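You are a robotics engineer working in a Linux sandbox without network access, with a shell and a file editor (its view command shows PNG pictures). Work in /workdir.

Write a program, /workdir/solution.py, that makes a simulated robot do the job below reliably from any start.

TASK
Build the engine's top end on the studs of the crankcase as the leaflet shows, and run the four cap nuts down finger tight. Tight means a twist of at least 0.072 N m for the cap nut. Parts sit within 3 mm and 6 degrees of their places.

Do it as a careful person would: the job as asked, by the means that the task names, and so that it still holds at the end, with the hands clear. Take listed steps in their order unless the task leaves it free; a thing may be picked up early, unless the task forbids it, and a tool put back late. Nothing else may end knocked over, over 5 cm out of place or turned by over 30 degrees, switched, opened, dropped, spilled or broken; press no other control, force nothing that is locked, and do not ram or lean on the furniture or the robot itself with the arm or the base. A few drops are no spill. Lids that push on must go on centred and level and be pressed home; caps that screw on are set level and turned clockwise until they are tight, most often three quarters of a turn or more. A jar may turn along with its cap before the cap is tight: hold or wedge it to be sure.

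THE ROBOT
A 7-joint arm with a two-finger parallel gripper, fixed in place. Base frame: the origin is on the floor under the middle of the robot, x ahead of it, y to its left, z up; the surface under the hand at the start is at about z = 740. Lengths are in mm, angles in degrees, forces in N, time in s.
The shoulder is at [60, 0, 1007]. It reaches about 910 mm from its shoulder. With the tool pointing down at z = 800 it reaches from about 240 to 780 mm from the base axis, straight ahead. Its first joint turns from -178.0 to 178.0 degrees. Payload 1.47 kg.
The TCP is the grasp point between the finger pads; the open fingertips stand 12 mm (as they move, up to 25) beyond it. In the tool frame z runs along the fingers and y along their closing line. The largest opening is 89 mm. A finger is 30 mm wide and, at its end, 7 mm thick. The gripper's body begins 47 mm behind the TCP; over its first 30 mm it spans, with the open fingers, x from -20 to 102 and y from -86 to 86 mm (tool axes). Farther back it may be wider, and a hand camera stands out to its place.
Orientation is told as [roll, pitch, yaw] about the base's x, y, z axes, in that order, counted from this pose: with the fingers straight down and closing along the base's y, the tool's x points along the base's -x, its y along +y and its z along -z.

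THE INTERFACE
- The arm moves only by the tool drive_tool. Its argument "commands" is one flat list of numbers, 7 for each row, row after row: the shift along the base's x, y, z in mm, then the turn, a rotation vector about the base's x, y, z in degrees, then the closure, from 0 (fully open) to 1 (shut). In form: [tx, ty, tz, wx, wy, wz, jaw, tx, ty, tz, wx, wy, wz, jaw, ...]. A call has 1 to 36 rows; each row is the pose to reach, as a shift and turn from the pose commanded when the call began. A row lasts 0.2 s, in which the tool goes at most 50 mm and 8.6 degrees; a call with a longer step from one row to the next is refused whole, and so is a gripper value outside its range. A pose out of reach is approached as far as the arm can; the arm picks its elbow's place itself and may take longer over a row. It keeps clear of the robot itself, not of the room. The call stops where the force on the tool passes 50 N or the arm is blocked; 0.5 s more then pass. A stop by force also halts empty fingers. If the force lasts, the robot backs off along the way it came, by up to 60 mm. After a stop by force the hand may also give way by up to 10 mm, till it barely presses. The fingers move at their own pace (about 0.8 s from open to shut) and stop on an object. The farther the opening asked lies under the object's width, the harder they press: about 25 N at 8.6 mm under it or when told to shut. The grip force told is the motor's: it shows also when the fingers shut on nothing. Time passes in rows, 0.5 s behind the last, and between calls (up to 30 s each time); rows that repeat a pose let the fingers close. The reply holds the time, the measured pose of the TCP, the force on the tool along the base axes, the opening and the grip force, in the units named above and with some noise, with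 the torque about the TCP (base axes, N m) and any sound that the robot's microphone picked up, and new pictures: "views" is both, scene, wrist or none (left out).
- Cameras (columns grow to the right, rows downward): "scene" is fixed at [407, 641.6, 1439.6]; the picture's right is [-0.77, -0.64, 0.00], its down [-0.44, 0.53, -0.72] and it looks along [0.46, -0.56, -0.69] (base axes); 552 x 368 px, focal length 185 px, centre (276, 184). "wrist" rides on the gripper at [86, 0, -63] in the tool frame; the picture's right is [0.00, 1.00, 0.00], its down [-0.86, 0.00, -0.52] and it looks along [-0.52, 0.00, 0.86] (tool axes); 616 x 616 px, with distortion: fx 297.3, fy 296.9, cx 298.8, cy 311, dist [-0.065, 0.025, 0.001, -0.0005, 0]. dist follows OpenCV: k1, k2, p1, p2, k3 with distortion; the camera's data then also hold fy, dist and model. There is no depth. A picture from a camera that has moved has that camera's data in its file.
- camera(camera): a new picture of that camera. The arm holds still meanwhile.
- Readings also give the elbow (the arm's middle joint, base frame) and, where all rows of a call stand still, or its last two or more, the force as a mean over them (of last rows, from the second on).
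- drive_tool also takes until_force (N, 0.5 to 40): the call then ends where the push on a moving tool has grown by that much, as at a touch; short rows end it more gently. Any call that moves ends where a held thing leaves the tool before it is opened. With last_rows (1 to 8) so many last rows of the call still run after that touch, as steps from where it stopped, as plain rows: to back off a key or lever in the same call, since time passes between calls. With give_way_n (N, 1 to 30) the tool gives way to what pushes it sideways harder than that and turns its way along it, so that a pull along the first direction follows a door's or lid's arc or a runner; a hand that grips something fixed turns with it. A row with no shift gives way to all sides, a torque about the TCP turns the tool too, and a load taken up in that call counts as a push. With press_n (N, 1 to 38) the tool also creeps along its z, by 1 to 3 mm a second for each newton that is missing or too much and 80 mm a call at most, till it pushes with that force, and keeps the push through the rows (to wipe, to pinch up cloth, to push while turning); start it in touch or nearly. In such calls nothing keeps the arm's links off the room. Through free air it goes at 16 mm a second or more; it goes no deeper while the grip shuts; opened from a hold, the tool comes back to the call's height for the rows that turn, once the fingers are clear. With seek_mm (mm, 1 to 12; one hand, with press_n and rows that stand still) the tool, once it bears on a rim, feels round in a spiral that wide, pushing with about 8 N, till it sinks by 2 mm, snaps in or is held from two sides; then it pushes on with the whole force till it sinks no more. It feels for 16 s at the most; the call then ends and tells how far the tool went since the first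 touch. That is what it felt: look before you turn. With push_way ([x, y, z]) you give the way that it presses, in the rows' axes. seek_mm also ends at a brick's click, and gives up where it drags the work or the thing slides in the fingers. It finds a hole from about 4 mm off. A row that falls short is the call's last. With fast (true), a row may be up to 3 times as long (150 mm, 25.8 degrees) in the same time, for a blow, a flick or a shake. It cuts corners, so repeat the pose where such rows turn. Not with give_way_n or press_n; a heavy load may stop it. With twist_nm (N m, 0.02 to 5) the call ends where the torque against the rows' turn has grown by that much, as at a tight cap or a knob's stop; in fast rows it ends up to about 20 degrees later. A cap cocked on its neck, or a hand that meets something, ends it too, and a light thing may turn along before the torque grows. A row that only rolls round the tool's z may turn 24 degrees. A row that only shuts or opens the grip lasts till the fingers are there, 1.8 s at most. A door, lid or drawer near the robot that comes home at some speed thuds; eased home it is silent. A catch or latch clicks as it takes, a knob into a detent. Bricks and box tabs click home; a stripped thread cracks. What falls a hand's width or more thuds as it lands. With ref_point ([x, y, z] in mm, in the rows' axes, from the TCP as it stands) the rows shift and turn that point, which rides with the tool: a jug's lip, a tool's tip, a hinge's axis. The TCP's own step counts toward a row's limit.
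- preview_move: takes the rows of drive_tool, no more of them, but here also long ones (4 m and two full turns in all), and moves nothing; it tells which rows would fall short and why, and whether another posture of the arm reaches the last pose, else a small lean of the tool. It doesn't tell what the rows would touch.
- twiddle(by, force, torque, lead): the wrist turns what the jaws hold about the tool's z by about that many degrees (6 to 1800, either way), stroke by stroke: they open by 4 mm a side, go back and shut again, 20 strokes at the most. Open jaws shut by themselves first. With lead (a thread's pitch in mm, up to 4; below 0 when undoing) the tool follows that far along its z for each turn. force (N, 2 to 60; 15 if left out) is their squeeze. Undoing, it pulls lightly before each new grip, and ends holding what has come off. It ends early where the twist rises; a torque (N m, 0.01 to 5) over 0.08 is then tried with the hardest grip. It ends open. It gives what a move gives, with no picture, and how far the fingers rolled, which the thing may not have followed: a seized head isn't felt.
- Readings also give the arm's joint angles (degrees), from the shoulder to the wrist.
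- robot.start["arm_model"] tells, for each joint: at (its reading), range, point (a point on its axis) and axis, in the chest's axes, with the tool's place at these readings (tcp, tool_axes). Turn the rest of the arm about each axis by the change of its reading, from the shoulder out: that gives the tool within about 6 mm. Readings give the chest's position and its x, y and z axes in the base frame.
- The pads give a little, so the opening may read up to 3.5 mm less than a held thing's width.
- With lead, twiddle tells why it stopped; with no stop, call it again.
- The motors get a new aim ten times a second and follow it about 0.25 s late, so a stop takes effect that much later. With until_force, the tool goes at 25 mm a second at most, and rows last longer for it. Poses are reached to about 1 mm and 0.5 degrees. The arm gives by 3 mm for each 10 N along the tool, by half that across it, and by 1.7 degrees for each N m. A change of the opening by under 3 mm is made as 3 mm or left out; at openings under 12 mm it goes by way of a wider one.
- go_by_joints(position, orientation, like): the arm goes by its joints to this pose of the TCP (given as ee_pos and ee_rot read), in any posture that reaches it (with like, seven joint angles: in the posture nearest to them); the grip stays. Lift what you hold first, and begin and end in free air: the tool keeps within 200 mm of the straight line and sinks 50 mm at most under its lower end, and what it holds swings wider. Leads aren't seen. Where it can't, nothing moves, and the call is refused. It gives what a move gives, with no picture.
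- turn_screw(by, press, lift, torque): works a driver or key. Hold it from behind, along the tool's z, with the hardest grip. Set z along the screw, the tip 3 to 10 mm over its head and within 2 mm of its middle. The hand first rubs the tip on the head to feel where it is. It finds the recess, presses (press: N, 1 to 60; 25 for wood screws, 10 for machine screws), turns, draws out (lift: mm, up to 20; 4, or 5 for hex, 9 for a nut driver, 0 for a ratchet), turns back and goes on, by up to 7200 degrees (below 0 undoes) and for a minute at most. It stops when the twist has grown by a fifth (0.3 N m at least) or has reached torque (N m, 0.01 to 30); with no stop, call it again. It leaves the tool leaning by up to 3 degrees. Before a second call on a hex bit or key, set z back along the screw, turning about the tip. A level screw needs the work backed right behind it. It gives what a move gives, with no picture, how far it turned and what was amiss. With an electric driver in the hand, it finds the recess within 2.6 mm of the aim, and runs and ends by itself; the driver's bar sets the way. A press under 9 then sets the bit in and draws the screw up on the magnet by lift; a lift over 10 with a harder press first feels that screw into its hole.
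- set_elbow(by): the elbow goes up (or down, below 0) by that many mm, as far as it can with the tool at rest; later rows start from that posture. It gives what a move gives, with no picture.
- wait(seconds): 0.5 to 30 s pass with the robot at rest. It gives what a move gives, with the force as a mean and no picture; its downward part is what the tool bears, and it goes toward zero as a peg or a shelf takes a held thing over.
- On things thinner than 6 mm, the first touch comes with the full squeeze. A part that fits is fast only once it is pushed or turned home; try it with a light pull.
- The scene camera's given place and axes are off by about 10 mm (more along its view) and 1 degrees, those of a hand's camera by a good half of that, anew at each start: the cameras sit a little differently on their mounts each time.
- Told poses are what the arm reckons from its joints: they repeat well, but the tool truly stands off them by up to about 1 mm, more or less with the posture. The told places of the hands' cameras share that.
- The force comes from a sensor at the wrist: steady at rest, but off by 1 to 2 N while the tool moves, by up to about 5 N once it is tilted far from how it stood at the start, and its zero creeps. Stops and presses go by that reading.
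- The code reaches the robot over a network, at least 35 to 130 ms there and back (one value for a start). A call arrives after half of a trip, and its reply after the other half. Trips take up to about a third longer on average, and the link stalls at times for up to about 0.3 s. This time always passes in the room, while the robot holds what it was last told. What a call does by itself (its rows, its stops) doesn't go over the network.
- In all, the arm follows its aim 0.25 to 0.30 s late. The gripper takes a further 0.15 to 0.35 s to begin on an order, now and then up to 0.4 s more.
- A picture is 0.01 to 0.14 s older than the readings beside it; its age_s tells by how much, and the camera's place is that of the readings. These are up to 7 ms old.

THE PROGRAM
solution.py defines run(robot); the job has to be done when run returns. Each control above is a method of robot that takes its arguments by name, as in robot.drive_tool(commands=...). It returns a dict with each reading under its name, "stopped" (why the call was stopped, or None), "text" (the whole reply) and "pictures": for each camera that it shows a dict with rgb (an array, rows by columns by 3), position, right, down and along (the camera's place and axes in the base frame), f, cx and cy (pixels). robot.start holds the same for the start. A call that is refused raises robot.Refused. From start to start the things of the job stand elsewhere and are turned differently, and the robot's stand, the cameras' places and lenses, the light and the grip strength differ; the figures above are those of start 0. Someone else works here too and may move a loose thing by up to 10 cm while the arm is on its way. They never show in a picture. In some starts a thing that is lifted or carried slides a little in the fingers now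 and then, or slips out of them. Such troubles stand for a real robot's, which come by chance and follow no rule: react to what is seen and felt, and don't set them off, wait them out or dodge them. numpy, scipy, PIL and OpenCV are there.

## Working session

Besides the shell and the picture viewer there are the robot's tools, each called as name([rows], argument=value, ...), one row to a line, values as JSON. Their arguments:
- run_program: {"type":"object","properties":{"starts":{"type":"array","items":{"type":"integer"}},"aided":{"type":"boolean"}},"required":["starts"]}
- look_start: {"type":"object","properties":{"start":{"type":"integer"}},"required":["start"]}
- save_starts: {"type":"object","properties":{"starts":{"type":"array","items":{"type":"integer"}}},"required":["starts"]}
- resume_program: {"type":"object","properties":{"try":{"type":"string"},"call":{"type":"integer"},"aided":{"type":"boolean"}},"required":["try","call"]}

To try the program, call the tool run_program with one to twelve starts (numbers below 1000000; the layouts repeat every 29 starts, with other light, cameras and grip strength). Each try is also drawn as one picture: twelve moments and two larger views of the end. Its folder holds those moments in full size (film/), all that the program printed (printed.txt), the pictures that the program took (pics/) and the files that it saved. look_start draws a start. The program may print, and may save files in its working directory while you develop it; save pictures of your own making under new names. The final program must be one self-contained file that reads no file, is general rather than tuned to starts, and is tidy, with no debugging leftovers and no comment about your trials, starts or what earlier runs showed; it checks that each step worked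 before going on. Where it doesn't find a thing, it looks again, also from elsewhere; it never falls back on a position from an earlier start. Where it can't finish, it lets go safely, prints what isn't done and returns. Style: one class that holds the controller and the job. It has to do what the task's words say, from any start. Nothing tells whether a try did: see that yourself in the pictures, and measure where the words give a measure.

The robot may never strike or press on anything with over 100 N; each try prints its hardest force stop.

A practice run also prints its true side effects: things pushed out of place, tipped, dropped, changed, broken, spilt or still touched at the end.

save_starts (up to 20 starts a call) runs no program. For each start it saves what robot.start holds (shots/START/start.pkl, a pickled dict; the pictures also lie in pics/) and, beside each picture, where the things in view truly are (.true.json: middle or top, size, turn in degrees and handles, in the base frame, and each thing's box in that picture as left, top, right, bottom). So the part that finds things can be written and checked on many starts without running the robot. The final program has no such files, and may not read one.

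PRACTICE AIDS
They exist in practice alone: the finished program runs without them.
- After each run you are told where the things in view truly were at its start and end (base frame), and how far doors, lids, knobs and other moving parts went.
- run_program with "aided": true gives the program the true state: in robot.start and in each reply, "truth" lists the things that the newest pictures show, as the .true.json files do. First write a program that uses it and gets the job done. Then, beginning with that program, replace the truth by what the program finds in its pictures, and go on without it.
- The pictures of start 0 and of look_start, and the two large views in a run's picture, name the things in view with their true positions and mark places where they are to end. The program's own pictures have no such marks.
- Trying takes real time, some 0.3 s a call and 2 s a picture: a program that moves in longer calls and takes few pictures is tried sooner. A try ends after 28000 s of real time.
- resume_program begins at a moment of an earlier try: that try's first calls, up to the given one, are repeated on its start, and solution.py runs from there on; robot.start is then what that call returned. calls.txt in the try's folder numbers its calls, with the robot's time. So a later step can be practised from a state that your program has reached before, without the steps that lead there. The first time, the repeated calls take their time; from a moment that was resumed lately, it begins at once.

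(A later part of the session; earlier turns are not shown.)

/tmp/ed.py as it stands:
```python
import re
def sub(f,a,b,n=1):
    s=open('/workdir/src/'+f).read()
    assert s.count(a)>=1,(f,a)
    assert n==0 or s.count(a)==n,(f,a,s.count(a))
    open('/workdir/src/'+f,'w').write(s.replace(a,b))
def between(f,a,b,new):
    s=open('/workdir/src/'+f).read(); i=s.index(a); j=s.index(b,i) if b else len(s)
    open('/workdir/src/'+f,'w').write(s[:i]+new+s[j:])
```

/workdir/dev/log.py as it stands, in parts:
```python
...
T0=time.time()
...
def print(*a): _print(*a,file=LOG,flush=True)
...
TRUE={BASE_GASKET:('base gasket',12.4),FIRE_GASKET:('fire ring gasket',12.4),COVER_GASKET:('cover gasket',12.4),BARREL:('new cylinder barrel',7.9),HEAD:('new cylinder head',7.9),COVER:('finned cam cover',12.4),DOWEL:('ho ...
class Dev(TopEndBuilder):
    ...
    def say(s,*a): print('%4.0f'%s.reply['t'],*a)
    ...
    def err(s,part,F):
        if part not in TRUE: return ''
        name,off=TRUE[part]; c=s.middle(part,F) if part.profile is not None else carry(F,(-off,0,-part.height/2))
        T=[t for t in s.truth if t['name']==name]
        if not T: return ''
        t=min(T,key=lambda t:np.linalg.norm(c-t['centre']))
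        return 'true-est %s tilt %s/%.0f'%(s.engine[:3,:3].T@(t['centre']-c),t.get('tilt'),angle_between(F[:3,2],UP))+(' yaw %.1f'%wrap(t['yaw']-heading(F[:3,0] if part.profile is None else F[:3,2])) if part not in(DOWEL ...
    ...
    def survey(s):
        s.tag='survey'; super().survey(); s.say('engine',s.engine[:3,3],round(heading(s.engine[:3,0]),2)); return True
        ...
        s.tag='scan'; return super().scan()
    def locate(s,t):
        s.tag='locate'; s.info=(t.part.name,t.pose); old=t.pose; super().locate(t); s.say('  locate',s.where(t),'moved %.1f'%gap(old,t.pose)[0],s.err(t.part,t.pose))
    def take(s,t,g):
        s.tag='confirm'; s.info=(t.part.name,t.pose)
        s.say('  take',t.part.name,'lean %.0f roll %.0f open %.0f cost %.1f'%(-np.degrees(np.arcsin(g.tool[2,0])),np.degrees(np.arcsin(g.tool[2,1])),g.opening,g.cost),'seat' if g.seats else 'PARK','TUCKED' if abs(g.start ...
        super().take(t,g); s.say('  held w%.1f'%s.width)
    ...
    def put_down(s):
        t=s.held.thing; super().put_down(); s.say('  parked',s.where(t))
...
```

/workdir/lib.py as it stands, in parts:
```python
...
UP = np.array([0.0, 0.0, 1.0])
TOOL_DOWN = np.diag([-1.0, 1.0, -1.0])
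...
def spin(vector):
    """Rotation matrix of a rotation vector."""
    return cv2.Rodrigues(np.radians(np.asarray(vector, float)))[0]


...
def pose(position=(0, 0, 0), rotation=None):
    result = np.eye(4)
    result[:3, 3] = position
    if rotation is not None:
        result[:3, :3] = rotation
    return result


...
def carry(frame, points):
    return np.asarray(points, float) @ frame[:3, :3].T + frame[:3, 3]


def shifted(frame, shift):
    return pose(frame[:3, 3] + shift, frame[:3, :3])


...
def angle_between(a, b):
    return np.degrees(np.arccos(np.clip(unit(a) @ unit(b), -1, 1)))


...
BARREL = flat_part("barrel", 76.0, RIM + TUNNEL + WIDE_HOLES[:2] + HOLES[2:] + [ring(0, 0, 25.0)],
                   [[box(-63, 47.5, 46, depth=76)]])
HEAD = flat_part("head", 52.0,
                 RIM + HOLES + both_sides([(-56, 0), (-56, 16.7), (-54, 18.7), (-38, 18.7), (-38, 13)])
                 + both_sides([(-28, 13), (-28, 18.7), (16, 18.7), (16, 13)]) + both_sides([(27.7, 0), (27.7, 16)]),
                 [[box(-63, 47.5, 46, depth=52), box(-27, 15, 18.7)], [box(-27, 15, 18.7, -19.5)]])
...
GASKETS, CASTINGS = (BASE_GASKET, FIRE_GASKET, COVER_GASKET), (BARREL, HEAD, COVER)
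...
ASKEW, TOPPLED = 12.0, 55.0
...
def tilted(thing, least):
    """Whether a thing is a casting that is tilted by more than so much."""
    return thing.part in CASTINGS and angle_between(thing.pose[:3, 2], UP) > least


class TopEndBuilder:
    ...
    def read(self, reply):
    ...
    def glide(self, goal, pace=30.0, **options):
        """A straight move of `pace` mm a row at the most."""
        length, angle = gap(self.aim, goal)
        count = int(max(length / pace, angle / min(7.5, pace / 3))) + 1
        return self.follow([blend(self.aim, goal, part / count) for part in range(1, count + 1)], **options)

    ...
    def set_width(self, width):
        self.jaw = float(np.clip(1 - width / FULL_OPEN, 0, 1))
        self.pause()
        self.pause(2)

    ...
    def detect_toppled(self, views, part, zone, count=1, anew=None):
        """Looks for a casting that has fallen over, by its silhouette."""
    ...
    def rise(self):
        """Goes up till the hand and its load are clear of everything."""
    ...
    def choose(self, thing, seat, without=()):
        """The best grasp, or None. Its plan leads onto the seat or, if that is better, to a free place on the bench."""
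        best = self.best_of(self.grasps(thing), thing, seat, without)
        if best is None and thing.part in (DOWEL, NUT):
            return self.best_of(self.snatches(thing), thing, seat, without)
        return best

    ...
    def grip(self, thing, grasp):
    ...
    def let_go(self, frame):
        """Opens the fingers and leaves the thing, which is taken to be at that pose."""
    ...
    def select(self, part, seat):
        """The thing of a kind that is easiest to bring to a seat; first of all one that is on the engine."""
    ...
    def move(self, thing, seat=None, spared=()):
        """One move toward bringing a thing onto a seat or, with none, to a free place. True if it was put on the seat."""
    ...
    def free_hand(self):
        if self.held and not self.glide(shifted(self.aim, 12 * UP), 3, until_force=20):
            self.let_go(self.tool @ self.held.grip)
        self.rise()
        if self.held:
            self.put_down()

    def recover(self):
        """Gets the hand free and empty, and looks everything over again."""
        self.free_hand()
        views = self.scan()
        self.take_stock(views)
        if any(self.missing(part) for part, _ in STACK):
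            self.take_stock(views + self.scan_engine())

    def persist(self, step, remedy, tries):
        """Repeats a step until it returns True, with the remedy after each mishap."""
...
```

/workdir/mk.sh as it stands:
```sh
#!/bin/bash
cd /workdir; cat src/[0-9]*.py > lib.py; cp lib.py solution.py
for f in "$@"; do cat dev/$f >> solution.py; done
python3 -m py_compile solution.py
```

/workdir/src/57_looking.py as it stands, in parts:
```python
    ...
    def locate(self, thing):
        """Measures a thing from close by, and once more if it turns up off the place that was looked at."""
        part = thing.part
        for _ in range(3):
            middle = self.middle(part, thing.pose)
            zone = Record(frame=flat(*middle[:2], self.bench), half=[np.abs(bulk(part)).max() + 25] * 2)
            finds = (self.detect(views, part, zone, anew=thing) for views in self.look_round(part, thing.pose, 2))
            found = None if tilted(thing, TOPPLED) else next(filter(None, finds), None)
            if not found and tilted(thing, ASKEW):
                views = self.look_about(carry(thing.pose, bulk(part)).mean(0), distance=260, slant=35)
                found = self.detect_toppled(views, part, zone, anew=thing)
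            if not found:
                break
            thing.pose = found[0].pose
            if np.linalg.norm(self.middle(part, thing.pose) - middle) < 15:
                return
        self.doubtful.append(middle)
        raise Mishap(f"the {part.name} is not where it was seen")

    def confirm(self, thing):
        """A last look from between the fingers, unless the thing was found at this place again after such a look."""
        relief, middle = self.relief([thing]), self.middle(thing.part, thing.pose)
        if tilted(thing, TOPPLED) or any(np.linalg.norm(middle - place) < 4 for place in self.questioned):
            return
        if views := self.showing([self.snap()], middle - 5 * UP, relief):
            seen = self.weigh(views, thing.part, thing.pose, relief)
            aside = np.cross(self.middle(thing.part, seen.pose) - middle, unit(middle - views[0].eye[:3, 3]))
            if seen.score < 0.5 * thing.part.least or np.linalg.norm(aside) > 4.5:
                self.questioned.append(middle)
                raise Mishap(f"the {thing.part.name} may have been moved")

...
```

View /workdir/runs/055_start185/film.png

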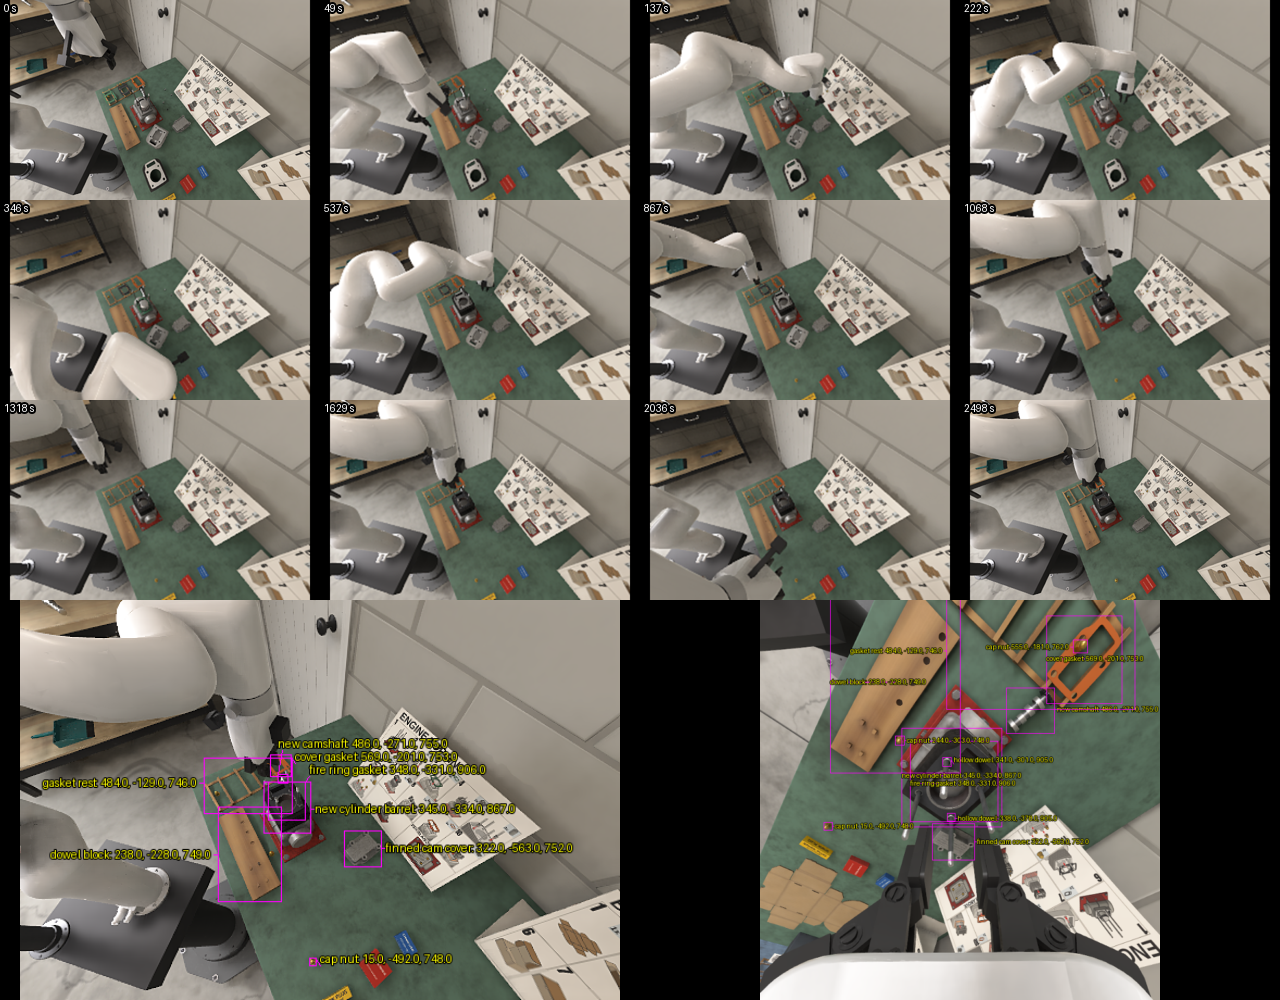

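```bash
cd /workdir; cat > dev/x.py <<'E'
def find(b,part): return next(t for t in b.things if t.part is part)
def upset(b,part,goal):
    """turn a casting to the given tilt range and drop it"""
    t=find(b,part); b.locate(t)
    def poises(p,grip):
        axis=TOOL_DOWN@grip[:3,2]; out=[]
        for turn in [spin((r,0,0)) for r in (-80,-70,70,80)] if goal!='end' else [spin((0,r,0)) for r in (-75,75)]:
            com=(turn@TOOL_DOWN@carry(grip,(0,0,-p.height/2)))
            tilt=angle_between(turn@axis,UP)
            if (tilt>140 if goal=='over' else com[2]<0): out.append((0,turn))
        return out
    b.poises=poises
    g=b.choose(t,None); b.take(t,g); b.by_its_top=lambda grip:False
    try: b.put_down()
    finally: del b.poises,b.by_its_top
    b.say('UPSET',part.name,goal); b.recover()
    b.say('   seen',[b.err(part,x.pose) for x in b.things if x.part is part],[(q['centre'],q.get('tilt')) for q in b.truth if q['name']==TRUE[part][0]])
def right(b,part):
    def step():
        t=b.select(part,None); b.locate(t)
        if not tilted(t,ASKEW): b.say('UPRIGHT',part.name); return True
        b.move(t); return False
    b.persist(step,b.recover,4)
def run(robot):
    cv2.setNumThreads(1)
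    b=Dev(robot); b.survey()
    first_,second=(HEAD,BARREL) if PLAN(robot) else (BARREL,HEAD)
    for part,goals in ((first_,['side']),(second,['side','over']),(first_,['end'])):
        try:
            for g in goals: upset(b,part,g)
            right(b,part)
        except Exception:
            print(traceback.format_exc()[-600:])
            try: b.free_hand()
            except Exception: break
    print('real',time.time()-T0)
def PLAN(robot): return robot.start['ee_pos'][1]<-50 and abs(robot.start['ee_pos'][0]-387.2)<1
E
python - <<'E'
import sys; sys.path.insert(0,'/tmp')
from ed import *
s=open('/workdir/dev/log.py').read()
s=s.replace("""    def locate(s,t):""","""    def detect_toppled(s,V,p,z,count=1,anew=None):
        s.fits=[]; f=super().detect_toppled(V,p,z,count,anew)
        if f: s.say('  TOPPLED',p.name,'%.3f'%f[0].score,f[0].pose[2,:3].round(2),s.err(p,f[0].pose))
        return f
    def locate(s,t):""")
open('/workdir/dev/log.py','w').write(s)
E
./mk.sh log.py x.py
```

```text
(no output)
```

run_program(starts=[0,3], aided=true)

```text
start 0: the program ran to its end; ended at 888 s after 364 calls; force stops 0; side effects: none; picture: runs/056_start0/film.png
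truly, at the start (base frame, mm): new cylinder barrel middle [326.0, -33.0, 778.0], turned -77.0 degrees; new cylinder head middle [500.0, -31.0, 766.0], turned -102.0 degrees; finned cam cover middle [627.0, -59.0, 752.0], turned -102.0 degrees; base gasket middle [302.0, 451.0, 753.0], turned -91.0 degrees; fire ring gasket middle [414.0, 450.0, 753.0], turned -91.0 degrees; cover gasket middle [526.0, 448.0, 753.0], turned -91.0 degrees; hollow dowel middle [635.0, 160.0, 748.0], turned -62.0 degrees; hollow dowel middle [591.0, 335.0, 748.0], turned -40.0 degrees; hollow dowel middle [613.0, 268.0, 748.0], turned 28.0 degrees; hollow dowel middle [267.0, 281.0, 748.0], turned 21.0 degrees; new camshaft middle [493.0, 78.0, 755.0], turned -14.0 degrees; cap nut middle [609.0, 471.0, 748.0], turned 132.0 degrees; cap nut middle [591.0, 211.0, 748.0], turned 117.0 degrees; cap nut middle [586.0, 77.0, 748.0], turned 155.0 degrees; spark plug box middle [365.0, -225.0, 750.0], turned -6.0 degrees; piston ring box middle [480.0, -225.0, 748.0], turned -86.0 degrees
truly, at the end (base frame, mm): new cylinder barrel middle [393.0, -145.0, 778.0], turned -69.0 degrees; new cylinder head middle [478.0, -41.0, 766.0], turned 119.0 degrees; finned cam cover middle [630.0, -59.0, 752.0], turned -101.0 degrees; base gasket middle [302.0, 451.0, 753.0], turned -91.0 degrees; fire ring gasket middle [414.0, 450.0, 753.0], turned -91.0 degrees; cover gasket middle [526.0, 448.0, 753.0], turned -91.0 degrees; hollow dowel middle [635.0, 160.0, 748.0], turned -62.0 degrees; new camshaft middle [493.0, 78.0, 755.0], turned -14.0 degrees; cap nut middle [591.0, 211.0, 748.0], turned 117.0 degrees; cap nut middle [586.0, 77.0, 748.0], turned 155.0 degrees; piston ring box middle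 [480.0, -225.0, 748.0], turned -86.0 degrees; chain link box middle [575.0, -225.0, 748.0], turned -96.0 degrees; spark plug box middle [363.0, -233.0, 750.0], turned 4.0 degrees; top end leaflet middle [807.0, -34.0, 873.0], turned -90.0 degrees; dowel block middle [330.0, 207.0, 749.0], turned -90.0 degrees; brown mailer left inner wall middle [403.0, -328.0, 741.0], turned to 0.0 degrees (shut 90.0, open 0.0)
truly, parts that move: brown mailer left inner wall turns from 90 (shut) to 0 (open) degrees: 0 at the start, 0 to 0 on the way, 0 at the end; brown mailer left wall top turns from 90 (shut) to 0 (open) degrees: 0 at the start, 0 to 0 on the way, 0 at the end; brown mailer left front ear turns from 90 (shut) to 0 (open) degrees: -0 at the start, -0 to -0 on the way, -0 at the end; brown mailer left outer wall turns from 90 (shut) to 0 (open) degrees: -0 at the start, -0 to -0 on the way, -0 at the end; brown mailer left back ear turns from 90 (shut) to 0 (open) degrees: 0 at the start, 0 to 0 on the way, 0 at the end; brown mailer left lid wing turns from 90 (shut) to 0 (open) degrees: 0 at the start, 0 to 0 on the way, 0 at the end

start 3: the program ran to its end; ended at 206 s after 98 calls; force stops 0; side effects: top head is still touched; picture: runs/056_start3/film.png
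truly, at the start (base frame, mm): new cylinder barrel middle [399.0, -169.0, 778.0], turned 101.0 degrees; new cylinder head middle [519.0, -29.0, 766.0], turned -82.0 degrees; finned cam cover middle [647.0, -49.0, 752.0], turned -102.0 degrees; base gasket middle [405.0, 401.0, 753.0], turned -91.0 degrees; fire ring gasket middle [517.0, 398.0, 753.0], turned -91.0 degrees; cover gasket middle [629.0, 395.0, 753.0], turned -91.0 degrees; hollow dowel middle [630.0, 210.0, 748.0], turned 135.0 degrees; hollow dowel middle [334.0, -66.0, 748.0], turned -60.0 degrees; new camshaft middle [568.0, -169.0, 755.0], turned 41.0 degrees; cap nut middle [537.0, 344.0, 761.0], turned -6.0 degrees; cap nut middle [525.0, 412.0, 762.0], turned 142.0 degrees; cap nut middle [378.0, 429.0, 762.0], turned -91.0 degrees; cap nut middle [534.0, 297.0, 748.0], turned 131.0 degrees; dowel block middle [380.0, 157.0, 749.0], turned -90.0 degrees
truly, at the end (base frame, mm): new cylinder barrel middle [455.0, -171.0, 778.0], turned 99.0 degrees; new cylinder head middle [487.0, -48.0, 841.0], turned -135.0 degrees; finned cam cover middle [647.0, -49.0, 752.0], turned -102.0 degrees; base gasket middle [405.0, 401.0, 753.0], turned -91.0 degrees; fire ring gasket middle [517.0, 398.0, 753.0], turned -91.0 degrees; cover gasket middle [629.0, 395.0, 753.0], turned -91.0 degrees; hollow dowel middle [334.0, -66.0, 748.0], turned -60.0 degrees; new camshaft middle [568.0, -169.0, 755.0], turned 41.0 degrees; cap nut middle [525.0, 412.0, 762.0], turned 142.0 degrees; cap nut middle [378.0, 429.0, 762.0], turned -91.0 degrees; piston ring box middle [530.0, -275.0, 748.0], turned -86.0 degrees; spark plug box middle [415.0, -275.0, 750.0], turned -6.0 degrees; chain link box middle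 [625.0, -275.0, 748.0], turned -96.0 degrees; dowel block middle [380.0, 157.0, 749.0], turned -90.0 degrees; top end leaflet middle [836.0, -110.0, 873.0], turned -84.0 degrees; brown mailer left inner wall middle [453.0, -378.0, 741.0], turned to 0.0 degrees (shut 90.0, open 0.0)
truly, parts that move: brown mailer left inner wall turns from 90 (shut) to 0 (open) degrees: 0 at the start, 0 to 0 on the way, 0 at the end; brown mailer left wall top turns from 90 (shut) to 0 (open) degrees: 0 at the start, 0 to 0 on the way, 0 at the end; brown mailer left outer wall turns from 90 (shut) to 0 (open) degrees: -0 at the start, -0 to -0 on the way, -0 at the end; brown mailer left front ear turns from 90 (shut) to 0 (open) degrees: -0 at the start, -0 to -0 on the way, -0 at the end
```

```bash
cd /workdir; for s in 0 3; do echo == $s; grep -v "^      #.*allow a turn" runs/056_start$s/log.txt | cut -c1-200; done
```

```text
== 0
  88 cal 3799
  88 stock bk0.98 rk0.80 bl0.88 hd0.89 cr0.90 bt0.90 ft0.87 ct0.92 ct0.61 ct0.90 ct0.89 ct0.89 ct0.88 dl0.63 dl0.54 dl0.47 dl0.44
  88 engine [479.8 200.6 840. ] -89.8
 127   locate head [232, 27, 52] r440 moved 0.5 true-est [ 0.2 -0.2 -0.1] tilt 0/0 yaw -0.3
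 127   take head lean -0 roll 0 open 38 cost 7.0 PARK 
 140   confirm 0.95 [-0.1  0.1  0.9] true-est [ 0.2 -0.2 -0.1] tilt 0/0 yaw -0.3
 149   held w26.8
 173   parked head [249, 37, 54] r451
 173 UPSET head side
 228 stock bk0.94 rk0.83 bl0.70 hd0.63 cr0.89 bt0.88 ft0.88 ct0.91 ct0.66 ct0.89 ct0.88 ct0.89 ct0.89 dl0.62 dl0.59 dl0.57 dl0.54
 228    seen ['true-est [-0.6  3.6  4.3] tilt 12/4 yaw 0.8'] [([530.0, -69.0, 778.0], 12)]
the head is not where it was seen; trying again
 332 stock bk0.95 rk0.77 bl0.91 hd0.58 cr0.78 bt0.90 ft0.87 ct0.90 ct0.60 ct0.88 ct0.88 ct0.89 ct0.87 dl0.62 dl0.59 dl0.53 dl0.48
the head is not where it was seen; trying again
 421   TOPPLED head 0.891 [0.1 0.1 1. ] true-est [ 0.7  0.2 -1.2] tilt 12/12 yaw 0.2
 421 stock bk0.95 rk0.76 bl0.88 cr0.85 hd0.89 bt0.91 ft0.87 ct0.93 ct0.64 ct0.88 ct0.88 ct0.86 ct0.83 dl0.65 dl0.57 dl0.55 dl0.47
the head is not where it was seen; trying again
 522 stock bk0.96 rk0.84 bl0.82 hd0.51 cr0.80 bt0.90 ft0.88 ct0.93 ct0.57 ct0.88 ct0.88 ct0.87 ct0.88 dl0.61 dl0.59 dl0.56 dl0.52
the head is not where it was seen; trying again
Traceback (most recent call last):
  File "solution.py", line 2478, in run
    right(b,part)
    ~~~~~^^^^^^^^
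  File "solution.py", line 2470, in right
    b.persist(step,b.recover,4)
    ~~~~~~~~~^^^^^^^^^^^^^^^^^^
  File "solution.py", line 2297, in persist
    raise Mishap(str(upset or "the part does not come to sit"))
<run_path>.Mishap: the head is not where it was seen

 566   locate barrel [244, -143, 77] r271 moved 0.3 true-est [-0.5 -0.  -0.9] tilt 0/0 yaw -0.0
 566   take barrel lean 0 roll 0 open 37 cost 7.0 PARK 
 575   confirm 0.96 [-0.1  0.1  0.2] true-est [-0.5 -0.  -0.9] tilt 0/0 yaw -0.0
 584   held w25.6
 612   parked barrel [337, -103, 56] r332
 612 UPSET barrel side
 667   TOPPLED head 0.943 [0.1 0.2 1. ] true-est [ 0.7  0.1 -1.2] tilt 12/12 yaw -0.0
 667 stock bk0.97 rk0.76 bl0.89 cr0.83 hd0.94 bt0.88 ft0.85 ct0.93 ct0.61 ct0.92 ct0.90 ct0.87 ct0.80 dl0.60 dl0.59 dl0.56 dl0.50
 667    seen ['true-est [ 0.7 -0.1 -0.9] tilt 0/1 yaw -0.9'] [([393.0, -145.0, 778.0], 0)]
 700   locate barrel [351, -69, 77] r369 moved 0.7 true-est [ 0.3 -0.5 -1.1] tilt 0/0 yaw -0.3

  File "solution.py", line 2460, in upset
    g=b.choose(t,None); b.take(t,g); b.by_its_top=lambda grip:False
                        ~~~~~~^^^^^
  File "solution.py", line 2400, in take
    s.say('  take',t.part.name,'lean %.0f roll %.0f open %.0f cost %.1f'%(-np.degrees(np.arcsin(g.tool[2,0])),np.degrees(np.arcsin(g.tool[2,1])),g.opening,g.cost),'seat' if g.seats else 'PARK','TUCKED
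                                                                                                ^^^^^^
AttributeError: 'NoneType' object has no attribute 'tool'

 742   TOPPLED head 0.936 [0.1 0.1 1. ] true-est [ 0.5  0.3 -1.1] tilt 12/12 yaw 0.1
 742   locate head [266, 59, 66] r475 moved 0.2 true-est [ 0.5  0.3 -1.1] tilt 12/12 yaw 0.1
 742   take head lean -8 roll -9 open 38 cost 7.0 PARK TUCKED
 757   confirm 0.92 [ 0.1 -0.1  0.1] true-est [ 0.5  0.3 -1.1] tilt 12/12 yaw 0.1
 767   held w27.2
 794   parked head [251, 54, 74] r468
 794 UPSET head end
 859 stock bk0.99 rk0.81 bl0.85 hd0.95 cr0.90 bt0.77 ft0.88 ct0.94 ct0.62 ct0.91 ct0.88 ct0.77 ct0.70 dl0.72 dl0.62 dl0.58 dl0.55
 859    seen ['true-est [ 0.3  0.2 -0.3] tilt 0/1 yaw 0.3'] [([478.0, -41.0, 766.0], 0)]
 888   locate head [229, 2, 53] r415 moved 0.3 true-est [ 0.2  0.2 -0.6] tilt 0/0 yaw 0.2
 888 UPRIGHT head
real 696.5481011867523
== 3
  90 cal 3379
  90 stock bk0.99 rk0.76 bl0.73 hd0.94 cr0.93 bt0.87 ft0.83 ct0.92 ct0.61 ct0.91 ct0.86 ct0.79 ct0.79 dl0.66 dl0.63 dl0.64 dl0.58
  90 engine [529.8 150.4 840. ] -89.93
 129   locate barrel [316, -102, 76] r373 moved 0.5 true-est [ 0.9  0.8 -0.5] tilt 0/1 yaw -0.0
 129   take barrel lean -0 roll -1 open 37 cost 7.0 PARK 
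 140   confirm 0.36 [-0.6  0.   0.2] true-est [ 3.  56.8 -0.5] tilt 0/1 yaw -1.0
line 2477, in run
    for g in goals: upset(b,part,g)
                    ~~~~~^^^^^^^^^^
  File "solution.py", line 2460, in upset
    g=b.choose(t,None); b.take(t,g); b.by_its_top=lambda grip:False
                        ~~~~~~^^^^^
  File "solution.py", line 2401, in take
    super().take(t,g); s.say('  held w%.1f'%s.width)
    ~~~~~~~~~~~~^^^^^
  File "solution.py", line 2021, in take
    self.grip(thing, grasp)
    ~~~~~~~~~^^^^^^^^^^^^^^
  File "solution.py", line 2016, in grip
    raise Mishap(f"the fingers did not get the {name}")
<run_path>.Mishap: the fingers did not get the barrel

 160   locate head [180, 8, 52] r462 moved 0.6 true-est [-0.3 -0.6  0.1] tilt 0/0 yaw 0.3
 160   take head lean 0 roll 0 open 38 cost 7.0 PARK 
 171   confirm 0.92 [-0.2 -0.1  0. ] true-est [-0.3 -0.6  0.1] tilt 0/0 yaw 0.3
 182   held w26.6
: upset(b,part,g)
                    ~~~~~^^^^^^^^^^
  File "solution.py", line 2461, in upset
    try: b.put_down()
         ~~~~~~~~~~^^
  File "solution.py", line 2426, in put_down
    t=s.held.thing; super().put_down(); s.say('  parked',s.where(t))
                    ~~~~~~~~~~~~~~~~^^
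  File "solution.py", line 2060, in put_down
    self.lower_by_steps(self.approach(tool)[:-1])
    ~~~~~~~~~~~~~~~~~~~^^^^^^^^^^^^^^^^^^^^^^^^^^
  File "solution.py", line 1304, in lower_by_steps
    raise Mishap("something is in the hand's way down")
<run_path>.Mishap: something is in the hand's way down

real 163.3910939693451
```

```bash
cd /workdir; tail -14 runs/056_start3/moves.txt | cut -c1-260; echo; awk '$1>=58 && $1<=76' runs/056_start0/moves.txt | cut -c1-200
```

```text
98 drive_tool 3 {'until_force': 7} t 206.1 [507.7, -73.0, 875.4] [0.1, 0.3, 44.6] F [-0.2, -0.4, -7.4] w 26.6 23.2 q [-14.3, 4.0, 5.1, 128.3, -0.7, 47.9, 126.7]
t: 206.1
ee_pos: [507.7, -73.0, 875.4]
ee_rot: [0.1, 0.3, 44.6]
wrist_force: [-0.2, -0.4, -7.4]
ft_torque: [-0.11, -0.19, 0.0]
gripper_width: 26.6
gripper_force: 23.2
joint angles: [-14.3, 4.0, 5.1, 128.3, -0.7, 47.9, 126.7]
elbow: [132.0, -13.1, 1296.0]
joints allow a turn about the tool's z of: [50.0, -300.0]
chest position: [-0.0, -0.1, 1007.1]
chest axes: [[1.0, 0.0, -0.0001], [0.0, 1.0, 0.0], [0.0001, 0.0, 1.0]]
stopped in row 2: the force on the tool changed by as much as was asked; the commanded pose now lies on the row's line, as far along as the tool got

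58 drive_tool 2 {} t 144.6 [531.2, -39.4, 799.8] [0.2, 0.0, 78.4] F [-0.47, 0.12, 0.95] w 26.8 24.7 q [10.4, 16.4, -15.3, 127.2, 7.0, 37.3, 91.7]
59 drive_tool 6 {'until_force': 20} t 146.3 [531.3, -39.1, 824.7] [-0.1, 0.1, 78.5] F [-0.3, 0.3, -7.2] w 26.8 25.0 q [11.0, 13.1, -15.9, 126.9, 5.4, 40.5, 92.9]
60 drive_tool 4 {} t 147.7 [531.4, -38.9, 849.8] [0.2, 0.1, 78.4] F [-0.3, 0.4, -6.8] w 26.8 24.7 q [11.3, 10.4, -16.3, 125.5, 4.0, 44.9, 93.9]
61 drive_tool 3 {} t 148.9 [531.1, -39.3, 924.0] [0.3, 0.1, 78.4] F [-0.1, 0.2, -7.1] w 26.8 24.7 q [11.6, 3.6, -16.6, 120.2, 1.1, 56.7, 96.0]
62 drive_tool 4 {} t 150.5 [531.4, -39.2, 1024.9] [0.3, 0.1, 78.4] F [0.0, 0.3, -7.6] w 26.8 25.0 q [11.5, -0.9, -16.1, 108.3, -0.3, 72.9, 97.1]
63 drive_tool 22 {} t 155.4 [494.2, -42.1, 985.0] [-68.8, -17.5, 178.8] F [0.6, 0.0, -7.5] w 26.8 25.4 q [-19.0, 22.2, -15.9, 103.7, 53.5, 109.3, -32.3]
64 drive_tool 3 {} t 156.6 [502.0, -57.2, 1002.2] [-79.9, -0.2, 179.9] F [0.3, 0.4, -7.4] w 26.8 24.9 q [-24.8, 25.2, -14.1, 103.2, 60.9, 114.7, -49.5]
65 drive_tool 2 {} t 157.5 [501.3, -57.7, 951.3] [-80.1, -0.1, 179.8] F [0.7, 0.3, -6.8] w 26.8 24.7 q [-23.0, 30.6, -16.1, 103.9, 60.9, 112.8, -55.4]
66 drive_tool 4 {'until_force': 7} t 162.1 [501.8, -58.0, 852.1] [-80.1, -0.1, 179.8] F [0.3, -0.2, -7.2] w 26.8 24.4 q [-24.0, 42.6, -14.1, 101.9, 60.6, 107.5, -64.0]
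67 drive_tool 1 {} t 162.8 [501.7, -57.8, 852.3] [-80.1, -0.1, 179.8] F [0.26, -0.16, -7.26] w 26.8 24.6 q [-24.0, 42.5, -14.1, 101.9, 60.6, 107.5, -64.0]
68 drive_tool 6 {'until_force': 6} t 164.6 [501.9, -58.1, 827.7] [-80.2, 0.0, 179.8] F [0.2, -0.1, -5.5] w 26.8 25.0 q [-24.4, 45.9, -13.5, 100.6, 60.7, 106.4, -65.9]
69 drive_tool 1 {} t 165.4 [501.9, -58.0, 827.8] [-80.2, 0.0, 179.8] F [0.65, -0.05, -5.39] w 26.8 25.0 q [-24.4, 45.9, -13.5, 100.6, 60.7, 106.4, -65.9]
70 drive_tool 1 {} t 166.5 [501.9, -59.0, 826.7] [-80.1, 0.0, 179.8] F [0.28, -1.05, -1.4] w 36.0 0.9 q [-24.5, 46.1, -13.5, 100.4, 60.7, 106.3, -65.9]
71 drive_tool 2 {} t 167.5 [501.8, -58.8, 826.8] [-80.1, 0.0, 179.8] F [0.7, -1.97, -0.6] w 36.0 0.5 q [-24.5, 46.1, -13.5, 100.5, 60.7, 106.3, -65.9]
72 drive_tool 13 {'until_force': 20} t 170.6 [501.1, -116.7, 836.3] [-80.0, -0.2, 179.8] F [-0.1, 0.6, -5.5] w 36.8 2.5 q [-29.9, 50.1, -14.3, 90.9, 57.8, 112.2, -63.8]
73 drive_tool 4 {} t 172.2 [501.8, -116.6, 862.5] [-80.2, 0.0, 179.8] F [0.4, 0.5, -0.1] w 35.6 0.1 q [-28.8, 47.3, -16.1, 91.7, 58.6, 114.3, -62.5]
74 drive_tool 2 {} t 173.2 [501.1, -117.0, 912.5] [-80.1, -0.1, 179.8] F [0.2, 0.1, -0.3] w 35.6 0.0 q [-28.9, 41.1, -16.2, 93.3, 58.5, 116.6, -58.5]
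75 drive_tool 6 {} t 175.1 [501.9, -116.9, 1063.1] [-80.1, 0.0, 179.8] F [0.2, 0.4, -0.5] w 35.6 0.0 q [-30.5, 28.0, -15.7, 89.8, 62.0, 125.1, -42.9]
76 drive_tool 20 {} t 179.8 [447.8, 411.4, 1057.7] [0.0, 41.1, -54.8] F [0.1, 0.6, 0.2] w 35.6 0.0 q [18.9, 16.2, 14.3, 90.3, 37.9, 78.8, -101.7]
```

View /workdir/runs/056_start3/film.png

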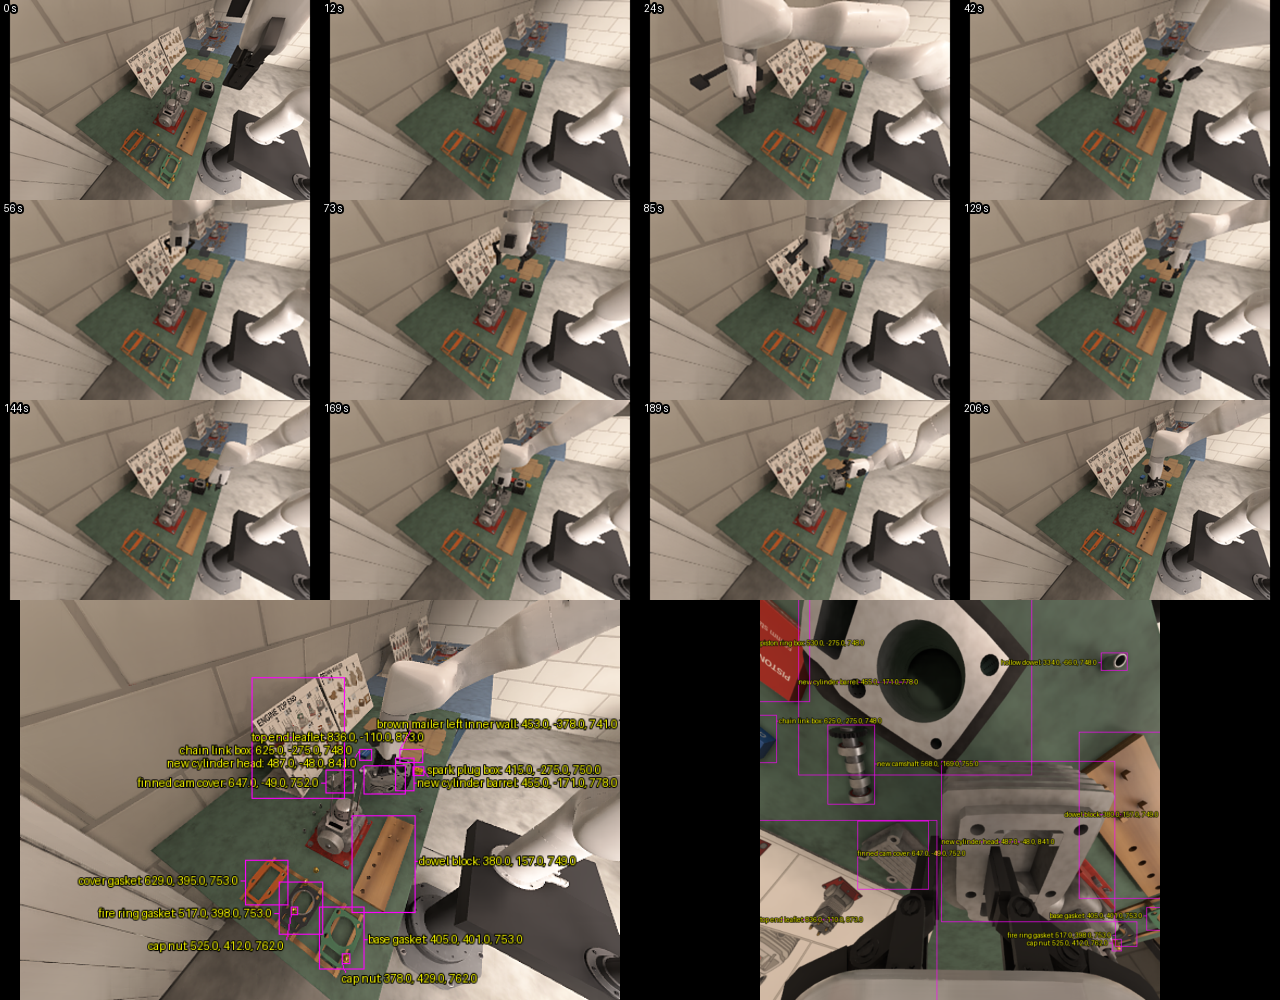

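```bash
cd /workdir; python - <<'E'
import sys; sys.path.insert(0,'/tmp')
from ed import *
sub('57_looking.py','''            found = None if tilted(thing, TOPPLED) else next(filter(None, finds), None)
            if not found and tilted(thing, ASKEW):
''','''            found = None if tilted(thing, ASKEW) else next(filter(None, finds), None)
            if not found and part in CASTINGS:
''')
sub('57_looking.py','if seen.score < 0.5 * thing.part.least or','if seen.score < thing.part.least * (1 if thing.part in CASTINGS else 0.5) or')
s=open('/workdir/dev/x.py').read()
s=s.replace("""for r in (-80,-70,70,80)] if goal!='end' else [spin((0,r,0)) for r in (-75,75)]""","""for r in ((-87,87) if goal=='side' else (-70,70))] if goal!='end' else [spin((0,r,0)) for r in (-87,87)]""")
s=s.replace("""    g=b.choose(t,None); b.take(t,g); b.by_its_top=lambda grip:False
    try: b.put_down()
    finally: del b.poises,b.by_its_top
""","""    def let_go(frame):
        held,b.held=b.held,None
        b.set_width(held.widths[1]+(0 if goal=='over' else 5)); held.thing.pose=frame; b.things.append(held.thing)
        b.glide(shifted(b.aim,-60*b.aim[:3,2]*(1,1,goal=='over')),5,until_force=20); b.rise()
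    try:
        g=b.choose(t,None); b.take(t,g); b.let_go=let_go; b.put_down()
    finally: del b.poises; b.__dict__.pop('let_go',None)
""")
s=s.replace("try: b.free_hand()","try: b.recover()").replace("[-600:]","[-120:]")
open('/workdir/dev/x.py','w').write(s)
E
./mk.sh log.py x.py; grep -h "confirm" runs/05[04]_*/log.txt | awk '{print $3}' | sort -n | head -30 | tr '\n' ' '; grep -h -B1 "confirm 0.[0-6]" runs/05[04]_*/log.txt | grep -A1 "take \(barrel\|head\|cover l\)" | cut -c1-100
```

```text
0.00 0.00 0.00 0.00 0.00 0.00 0.00 0.00 0.10 0.16 0.20 0.21 0.22 0.22 0.28 0.33 0.41 0.45 0.49 0.50 0.50 0.51 0.51 0.52 0.53 0.53 0.53 0.54 0.54 0.55  360   take barrel lean 0 roll -0 open 37 cost 3.6 seat 
 371   confirm 0.22 [ 0.1 -0.3 -0.1] 
--
 812   take cover lean -0 roll -0 open 58 cost 0.6 seat 
 826   confirm 0.16 [ 0.5 -0.1 -0.6] 
```

run_program(starts=[0,7], aided=true)

```text
start 0: the program ran to its end; ended at 952 s after 420 calls; force stops 0; side effects: none; picture: runs/057_start0/film.png
truly, at the start (base frame, mm): new cylinder barrel middle [326.0, -33.0, 778.0], turned -77.0 degrees; new cylinder head middle [500.0, -31.0, 766.0], turned -102.0 degrees; finned cam cover middle [627.0, -59.0, 752.0], turned -102.0 degrees; base gasket middle [302.0, 451.0, 753.0], turned -91.0 degrees; fire ring gasket middle [414.0, 450.0, 753.0], turned -91.0 degrees; cover gasket middle [526.0, 448.0, 753.0], turned -91.0 degrees; hollow dowel middle [635.0, 160.0, 748.0], turned -62.0 degrees; hollow dowel middle [591.0, 335.0, 748.0], turned -40.0 degrees; hollow dowel middle [613.0, 268.0, 748.0], turned 28.0 degrees; hollow dowel middle [267.0, 281.0, 748.0], turned 21.0 degrees; new camshaft middle [493.0, 78.0, 755.0], turned -14.0 degrees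; cap nut middle [609.0, 471.0, 748.0], turned 132.0 degrees; cap nut middle [591.0, 211.0, 748.0], turned 117.0 degrees; cap nut middle [586.0, 77.0, 748.0], turned 155.0 degrees; spark plug box middle [365.0, -225.0, 750.0], turned -6.0 degrees; piston ring box middle [480.0, -225.0, 748.0], turned -86.0 degrees
truly, at the end (base frame, mm): new cylinder barrel middle [335.0, -47.0, 786.0], turned -17.0 degrees; new cylinder head middle [487.0, -107.0, 766.0], turned 44.0 degrees; finned cam cover middle [627.0, -59.0, 752.0], turned -102.0 degrees; base gasket middle [299.0, 452.0, 753.0], turned -91.0 degrees; fire ring gasket middle [411.0, 450.0, 753.0], turned -91.0 degrees; cover gasket middle [516.0, 452.0, 753.0], turned -96.0 degrees; new camshaft middle [493.0, 78.0, 755.0], turned -14.0 degrees; cap nut middle [586.0, 77.0, 748.0], turned 155.0 degrees; piston ring box middle [480.0, -225.0, 748.0], turned -86.0 degrees; chain link box middle [575.0, -225.0, 748.0], turned -96.0 degrees; spark plug box middle [365.0, -225.0, 750.0], turned -6.0 degrees; brown mailer left inner wall middle [403.0, -328.0, 741.0], turned to 0.0 degrees (shut 90.0, open 0.0); top end leaflet middle [807.0, -34.0, 873.0], turned -90.0 degrees; brown mailer left wall top middle [403.0, -362.0, 741.0], turned to 0.0 degrees (shut 90.0, open 0.0); brown mailer left back ear middle [487.0, -409.0, 741.0], turned to 0.0 degrees (shut 90.0, open 0.0); brown mailer left outer wall middle [403.0, -397.0, 741.0], turned to -0.0 degrees (shut 90.0, open 0.0)
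truly, parts that move: brown mailer left inner wall turns from 90 (shut) to 0 (open) degrees: 0 at the start, 0 to 0 on the way, 0 at the end; brown mailer left wall top turns from 90 (shut) to 0 (open) degrees: 0 at the start, 0 to 0 on the way, 0 at the end; brown mailer left front ear turns from 90 (shut) to 0 (open) degrees: -0 at the start, -0 to -0 on the way, -0 at the end; brown mailer left outer wall turns from 90 (shut) to 0 (open) degrees: -0 at the start, -0 to -0 on the way, -0 at the end; brown mailer left back ear turns from 90 (shut) to 0 (open) degrees: 0 at the start, 0 to 0 on the way, 0 at the end; brown mailer left lid wing turns from 90 (shut) to 0 (open) degrees: 0 at the start, 0 to 0 on the way, 0 at the end

start 7: the program ran to its end; ended at 782 s after 338 calls; force stops 0; side effects: none; picture: runs/057_start7/film.png
truly, at the start (base frame, mm): new cylinder barrel middle [402.0, -206.0, 778.0], turned 65.0 degrees; new cylinder head middle [581.0, -144.0, 766.0], turned -157.0 degrees; finned cam cover middle [591.0, -7.0, 752.0], turned 93.0 degrees; base gasket middle [323.0, 350.0, 753.0], turned -90.0 degrees; fire ring gasket middle [435.0, 350.0, 753.0], turned -90.0 degrees; cover gasket middle [547.0, 350.0, 753.0], turned -90.0 degrees; hollow dowel middle [403.0, 251.0, 748.0], turned 136.0 degrees; hollow dowel middle [634.0, 334.0, 748.0], turned -144.0 degrees; hollow dowel middle [360.0, 244.0, 748.0], turned -19.0 degrees; hollow dowel middle [606.0, 67.0, 748.0], turned 31.0 degrees; new camshaft middle [396.0, -116.0, 755.0], turned -142.0 degrees; cap nut middle [552.0, 355.0, 748.0], turned 163.0 degrees; cap nut middle [585.0, 218.0, 748.0], turned -33.0 degrees; cap nut middle [404.0, 305.0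, 762.0], turned -81.0 degrees; cap nut middle [592.0, 167.0, 748.0], turned 48.0 degrees; dowel block middle [318.0, 68.0, 749.0], turned -87.0 degrees
truly, at the end (base frame, mm): new cylinder barrel middle [422.0, -231.0, 778.0], turned 44.0 degrees; new cylinder head middle [590.0, -173.0, 766.0], turned -178.0 degrees; finned cam cover middle [591.0, -7.0, 752.0], turned 93.0 degrees; base gasket middle [323.0, 350.0, 753.0], turned -90.0 degrees; fire ring gasket middle [435.0, 350.0, 753.0], turned -90.0 degrees; cover gasket middle [547.0, 350.0, 753.0], turned -90.0 degrees; new camshaft middle [392.0, -111.0, 755.0], turned -141.0 degrees; cap nut middle [552.0, 355.0, 748.0], turned 163.0 degrees; cap nut middle [404.0, 305.0, 762.0], turned -81.0 degrees; piston ring box middle [480.0, -325.0, 748.0], turned -86.0 degrees; spark plug box middle [363.0, -331.0, 750.0], turned -2.0 degrees; chain link box middle [575.0, -325.0, 748.0], turned -96.0 degrees; brown mailer left inner wall middle [403.0, -428.0, 741.0], turned to 0.0 degrees (shut 90.0, open 0.0); brown mailer left wall top middle [403.0, -463.0, 741.0], turned to 0.0 degrees (shut 90.0, open 0.0); brown mailer left outer wall middle [403.0, -497.0, 741.0], turned to -0.0 degrees (shut 90.0, open 0.0); brown mailer left back ear middle [487.0, -509.0, 741.0], turned to 0.0 degrees (shut 90.0, open 0.0)
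truly, parts that move: brown mailer left inner wall turns from 90 (shut) to 0 (open) degrees: 0 at the start, 0 to 0 on the way, 0 at the end; brown mailer left wall top turns from 90 (shut) to 0 (open) degrees: 0 at the start, 0 to 0 on the way, 0 at the end; brown mailer left outer wall turns from 90 (shut) to 0 (open) degrees: -0 at the start, -0 to -0 on the way, -0 at the end; brown mailer left back ear turns from 90 (shut) to 0 (open) degrees: 0 at the start, 0 to 0 on the way, 0 at the end; brown mailer left front ear turns from 90 (shut) to 0 (open) degrees: -0 at the start, -0 to -0 on the way, -0 at the end; brown mailer left lid wing turns from 90 (shut) to 0 (open) degrees: 0 at the start, 0 to 0 on the way, 0 at the end
```

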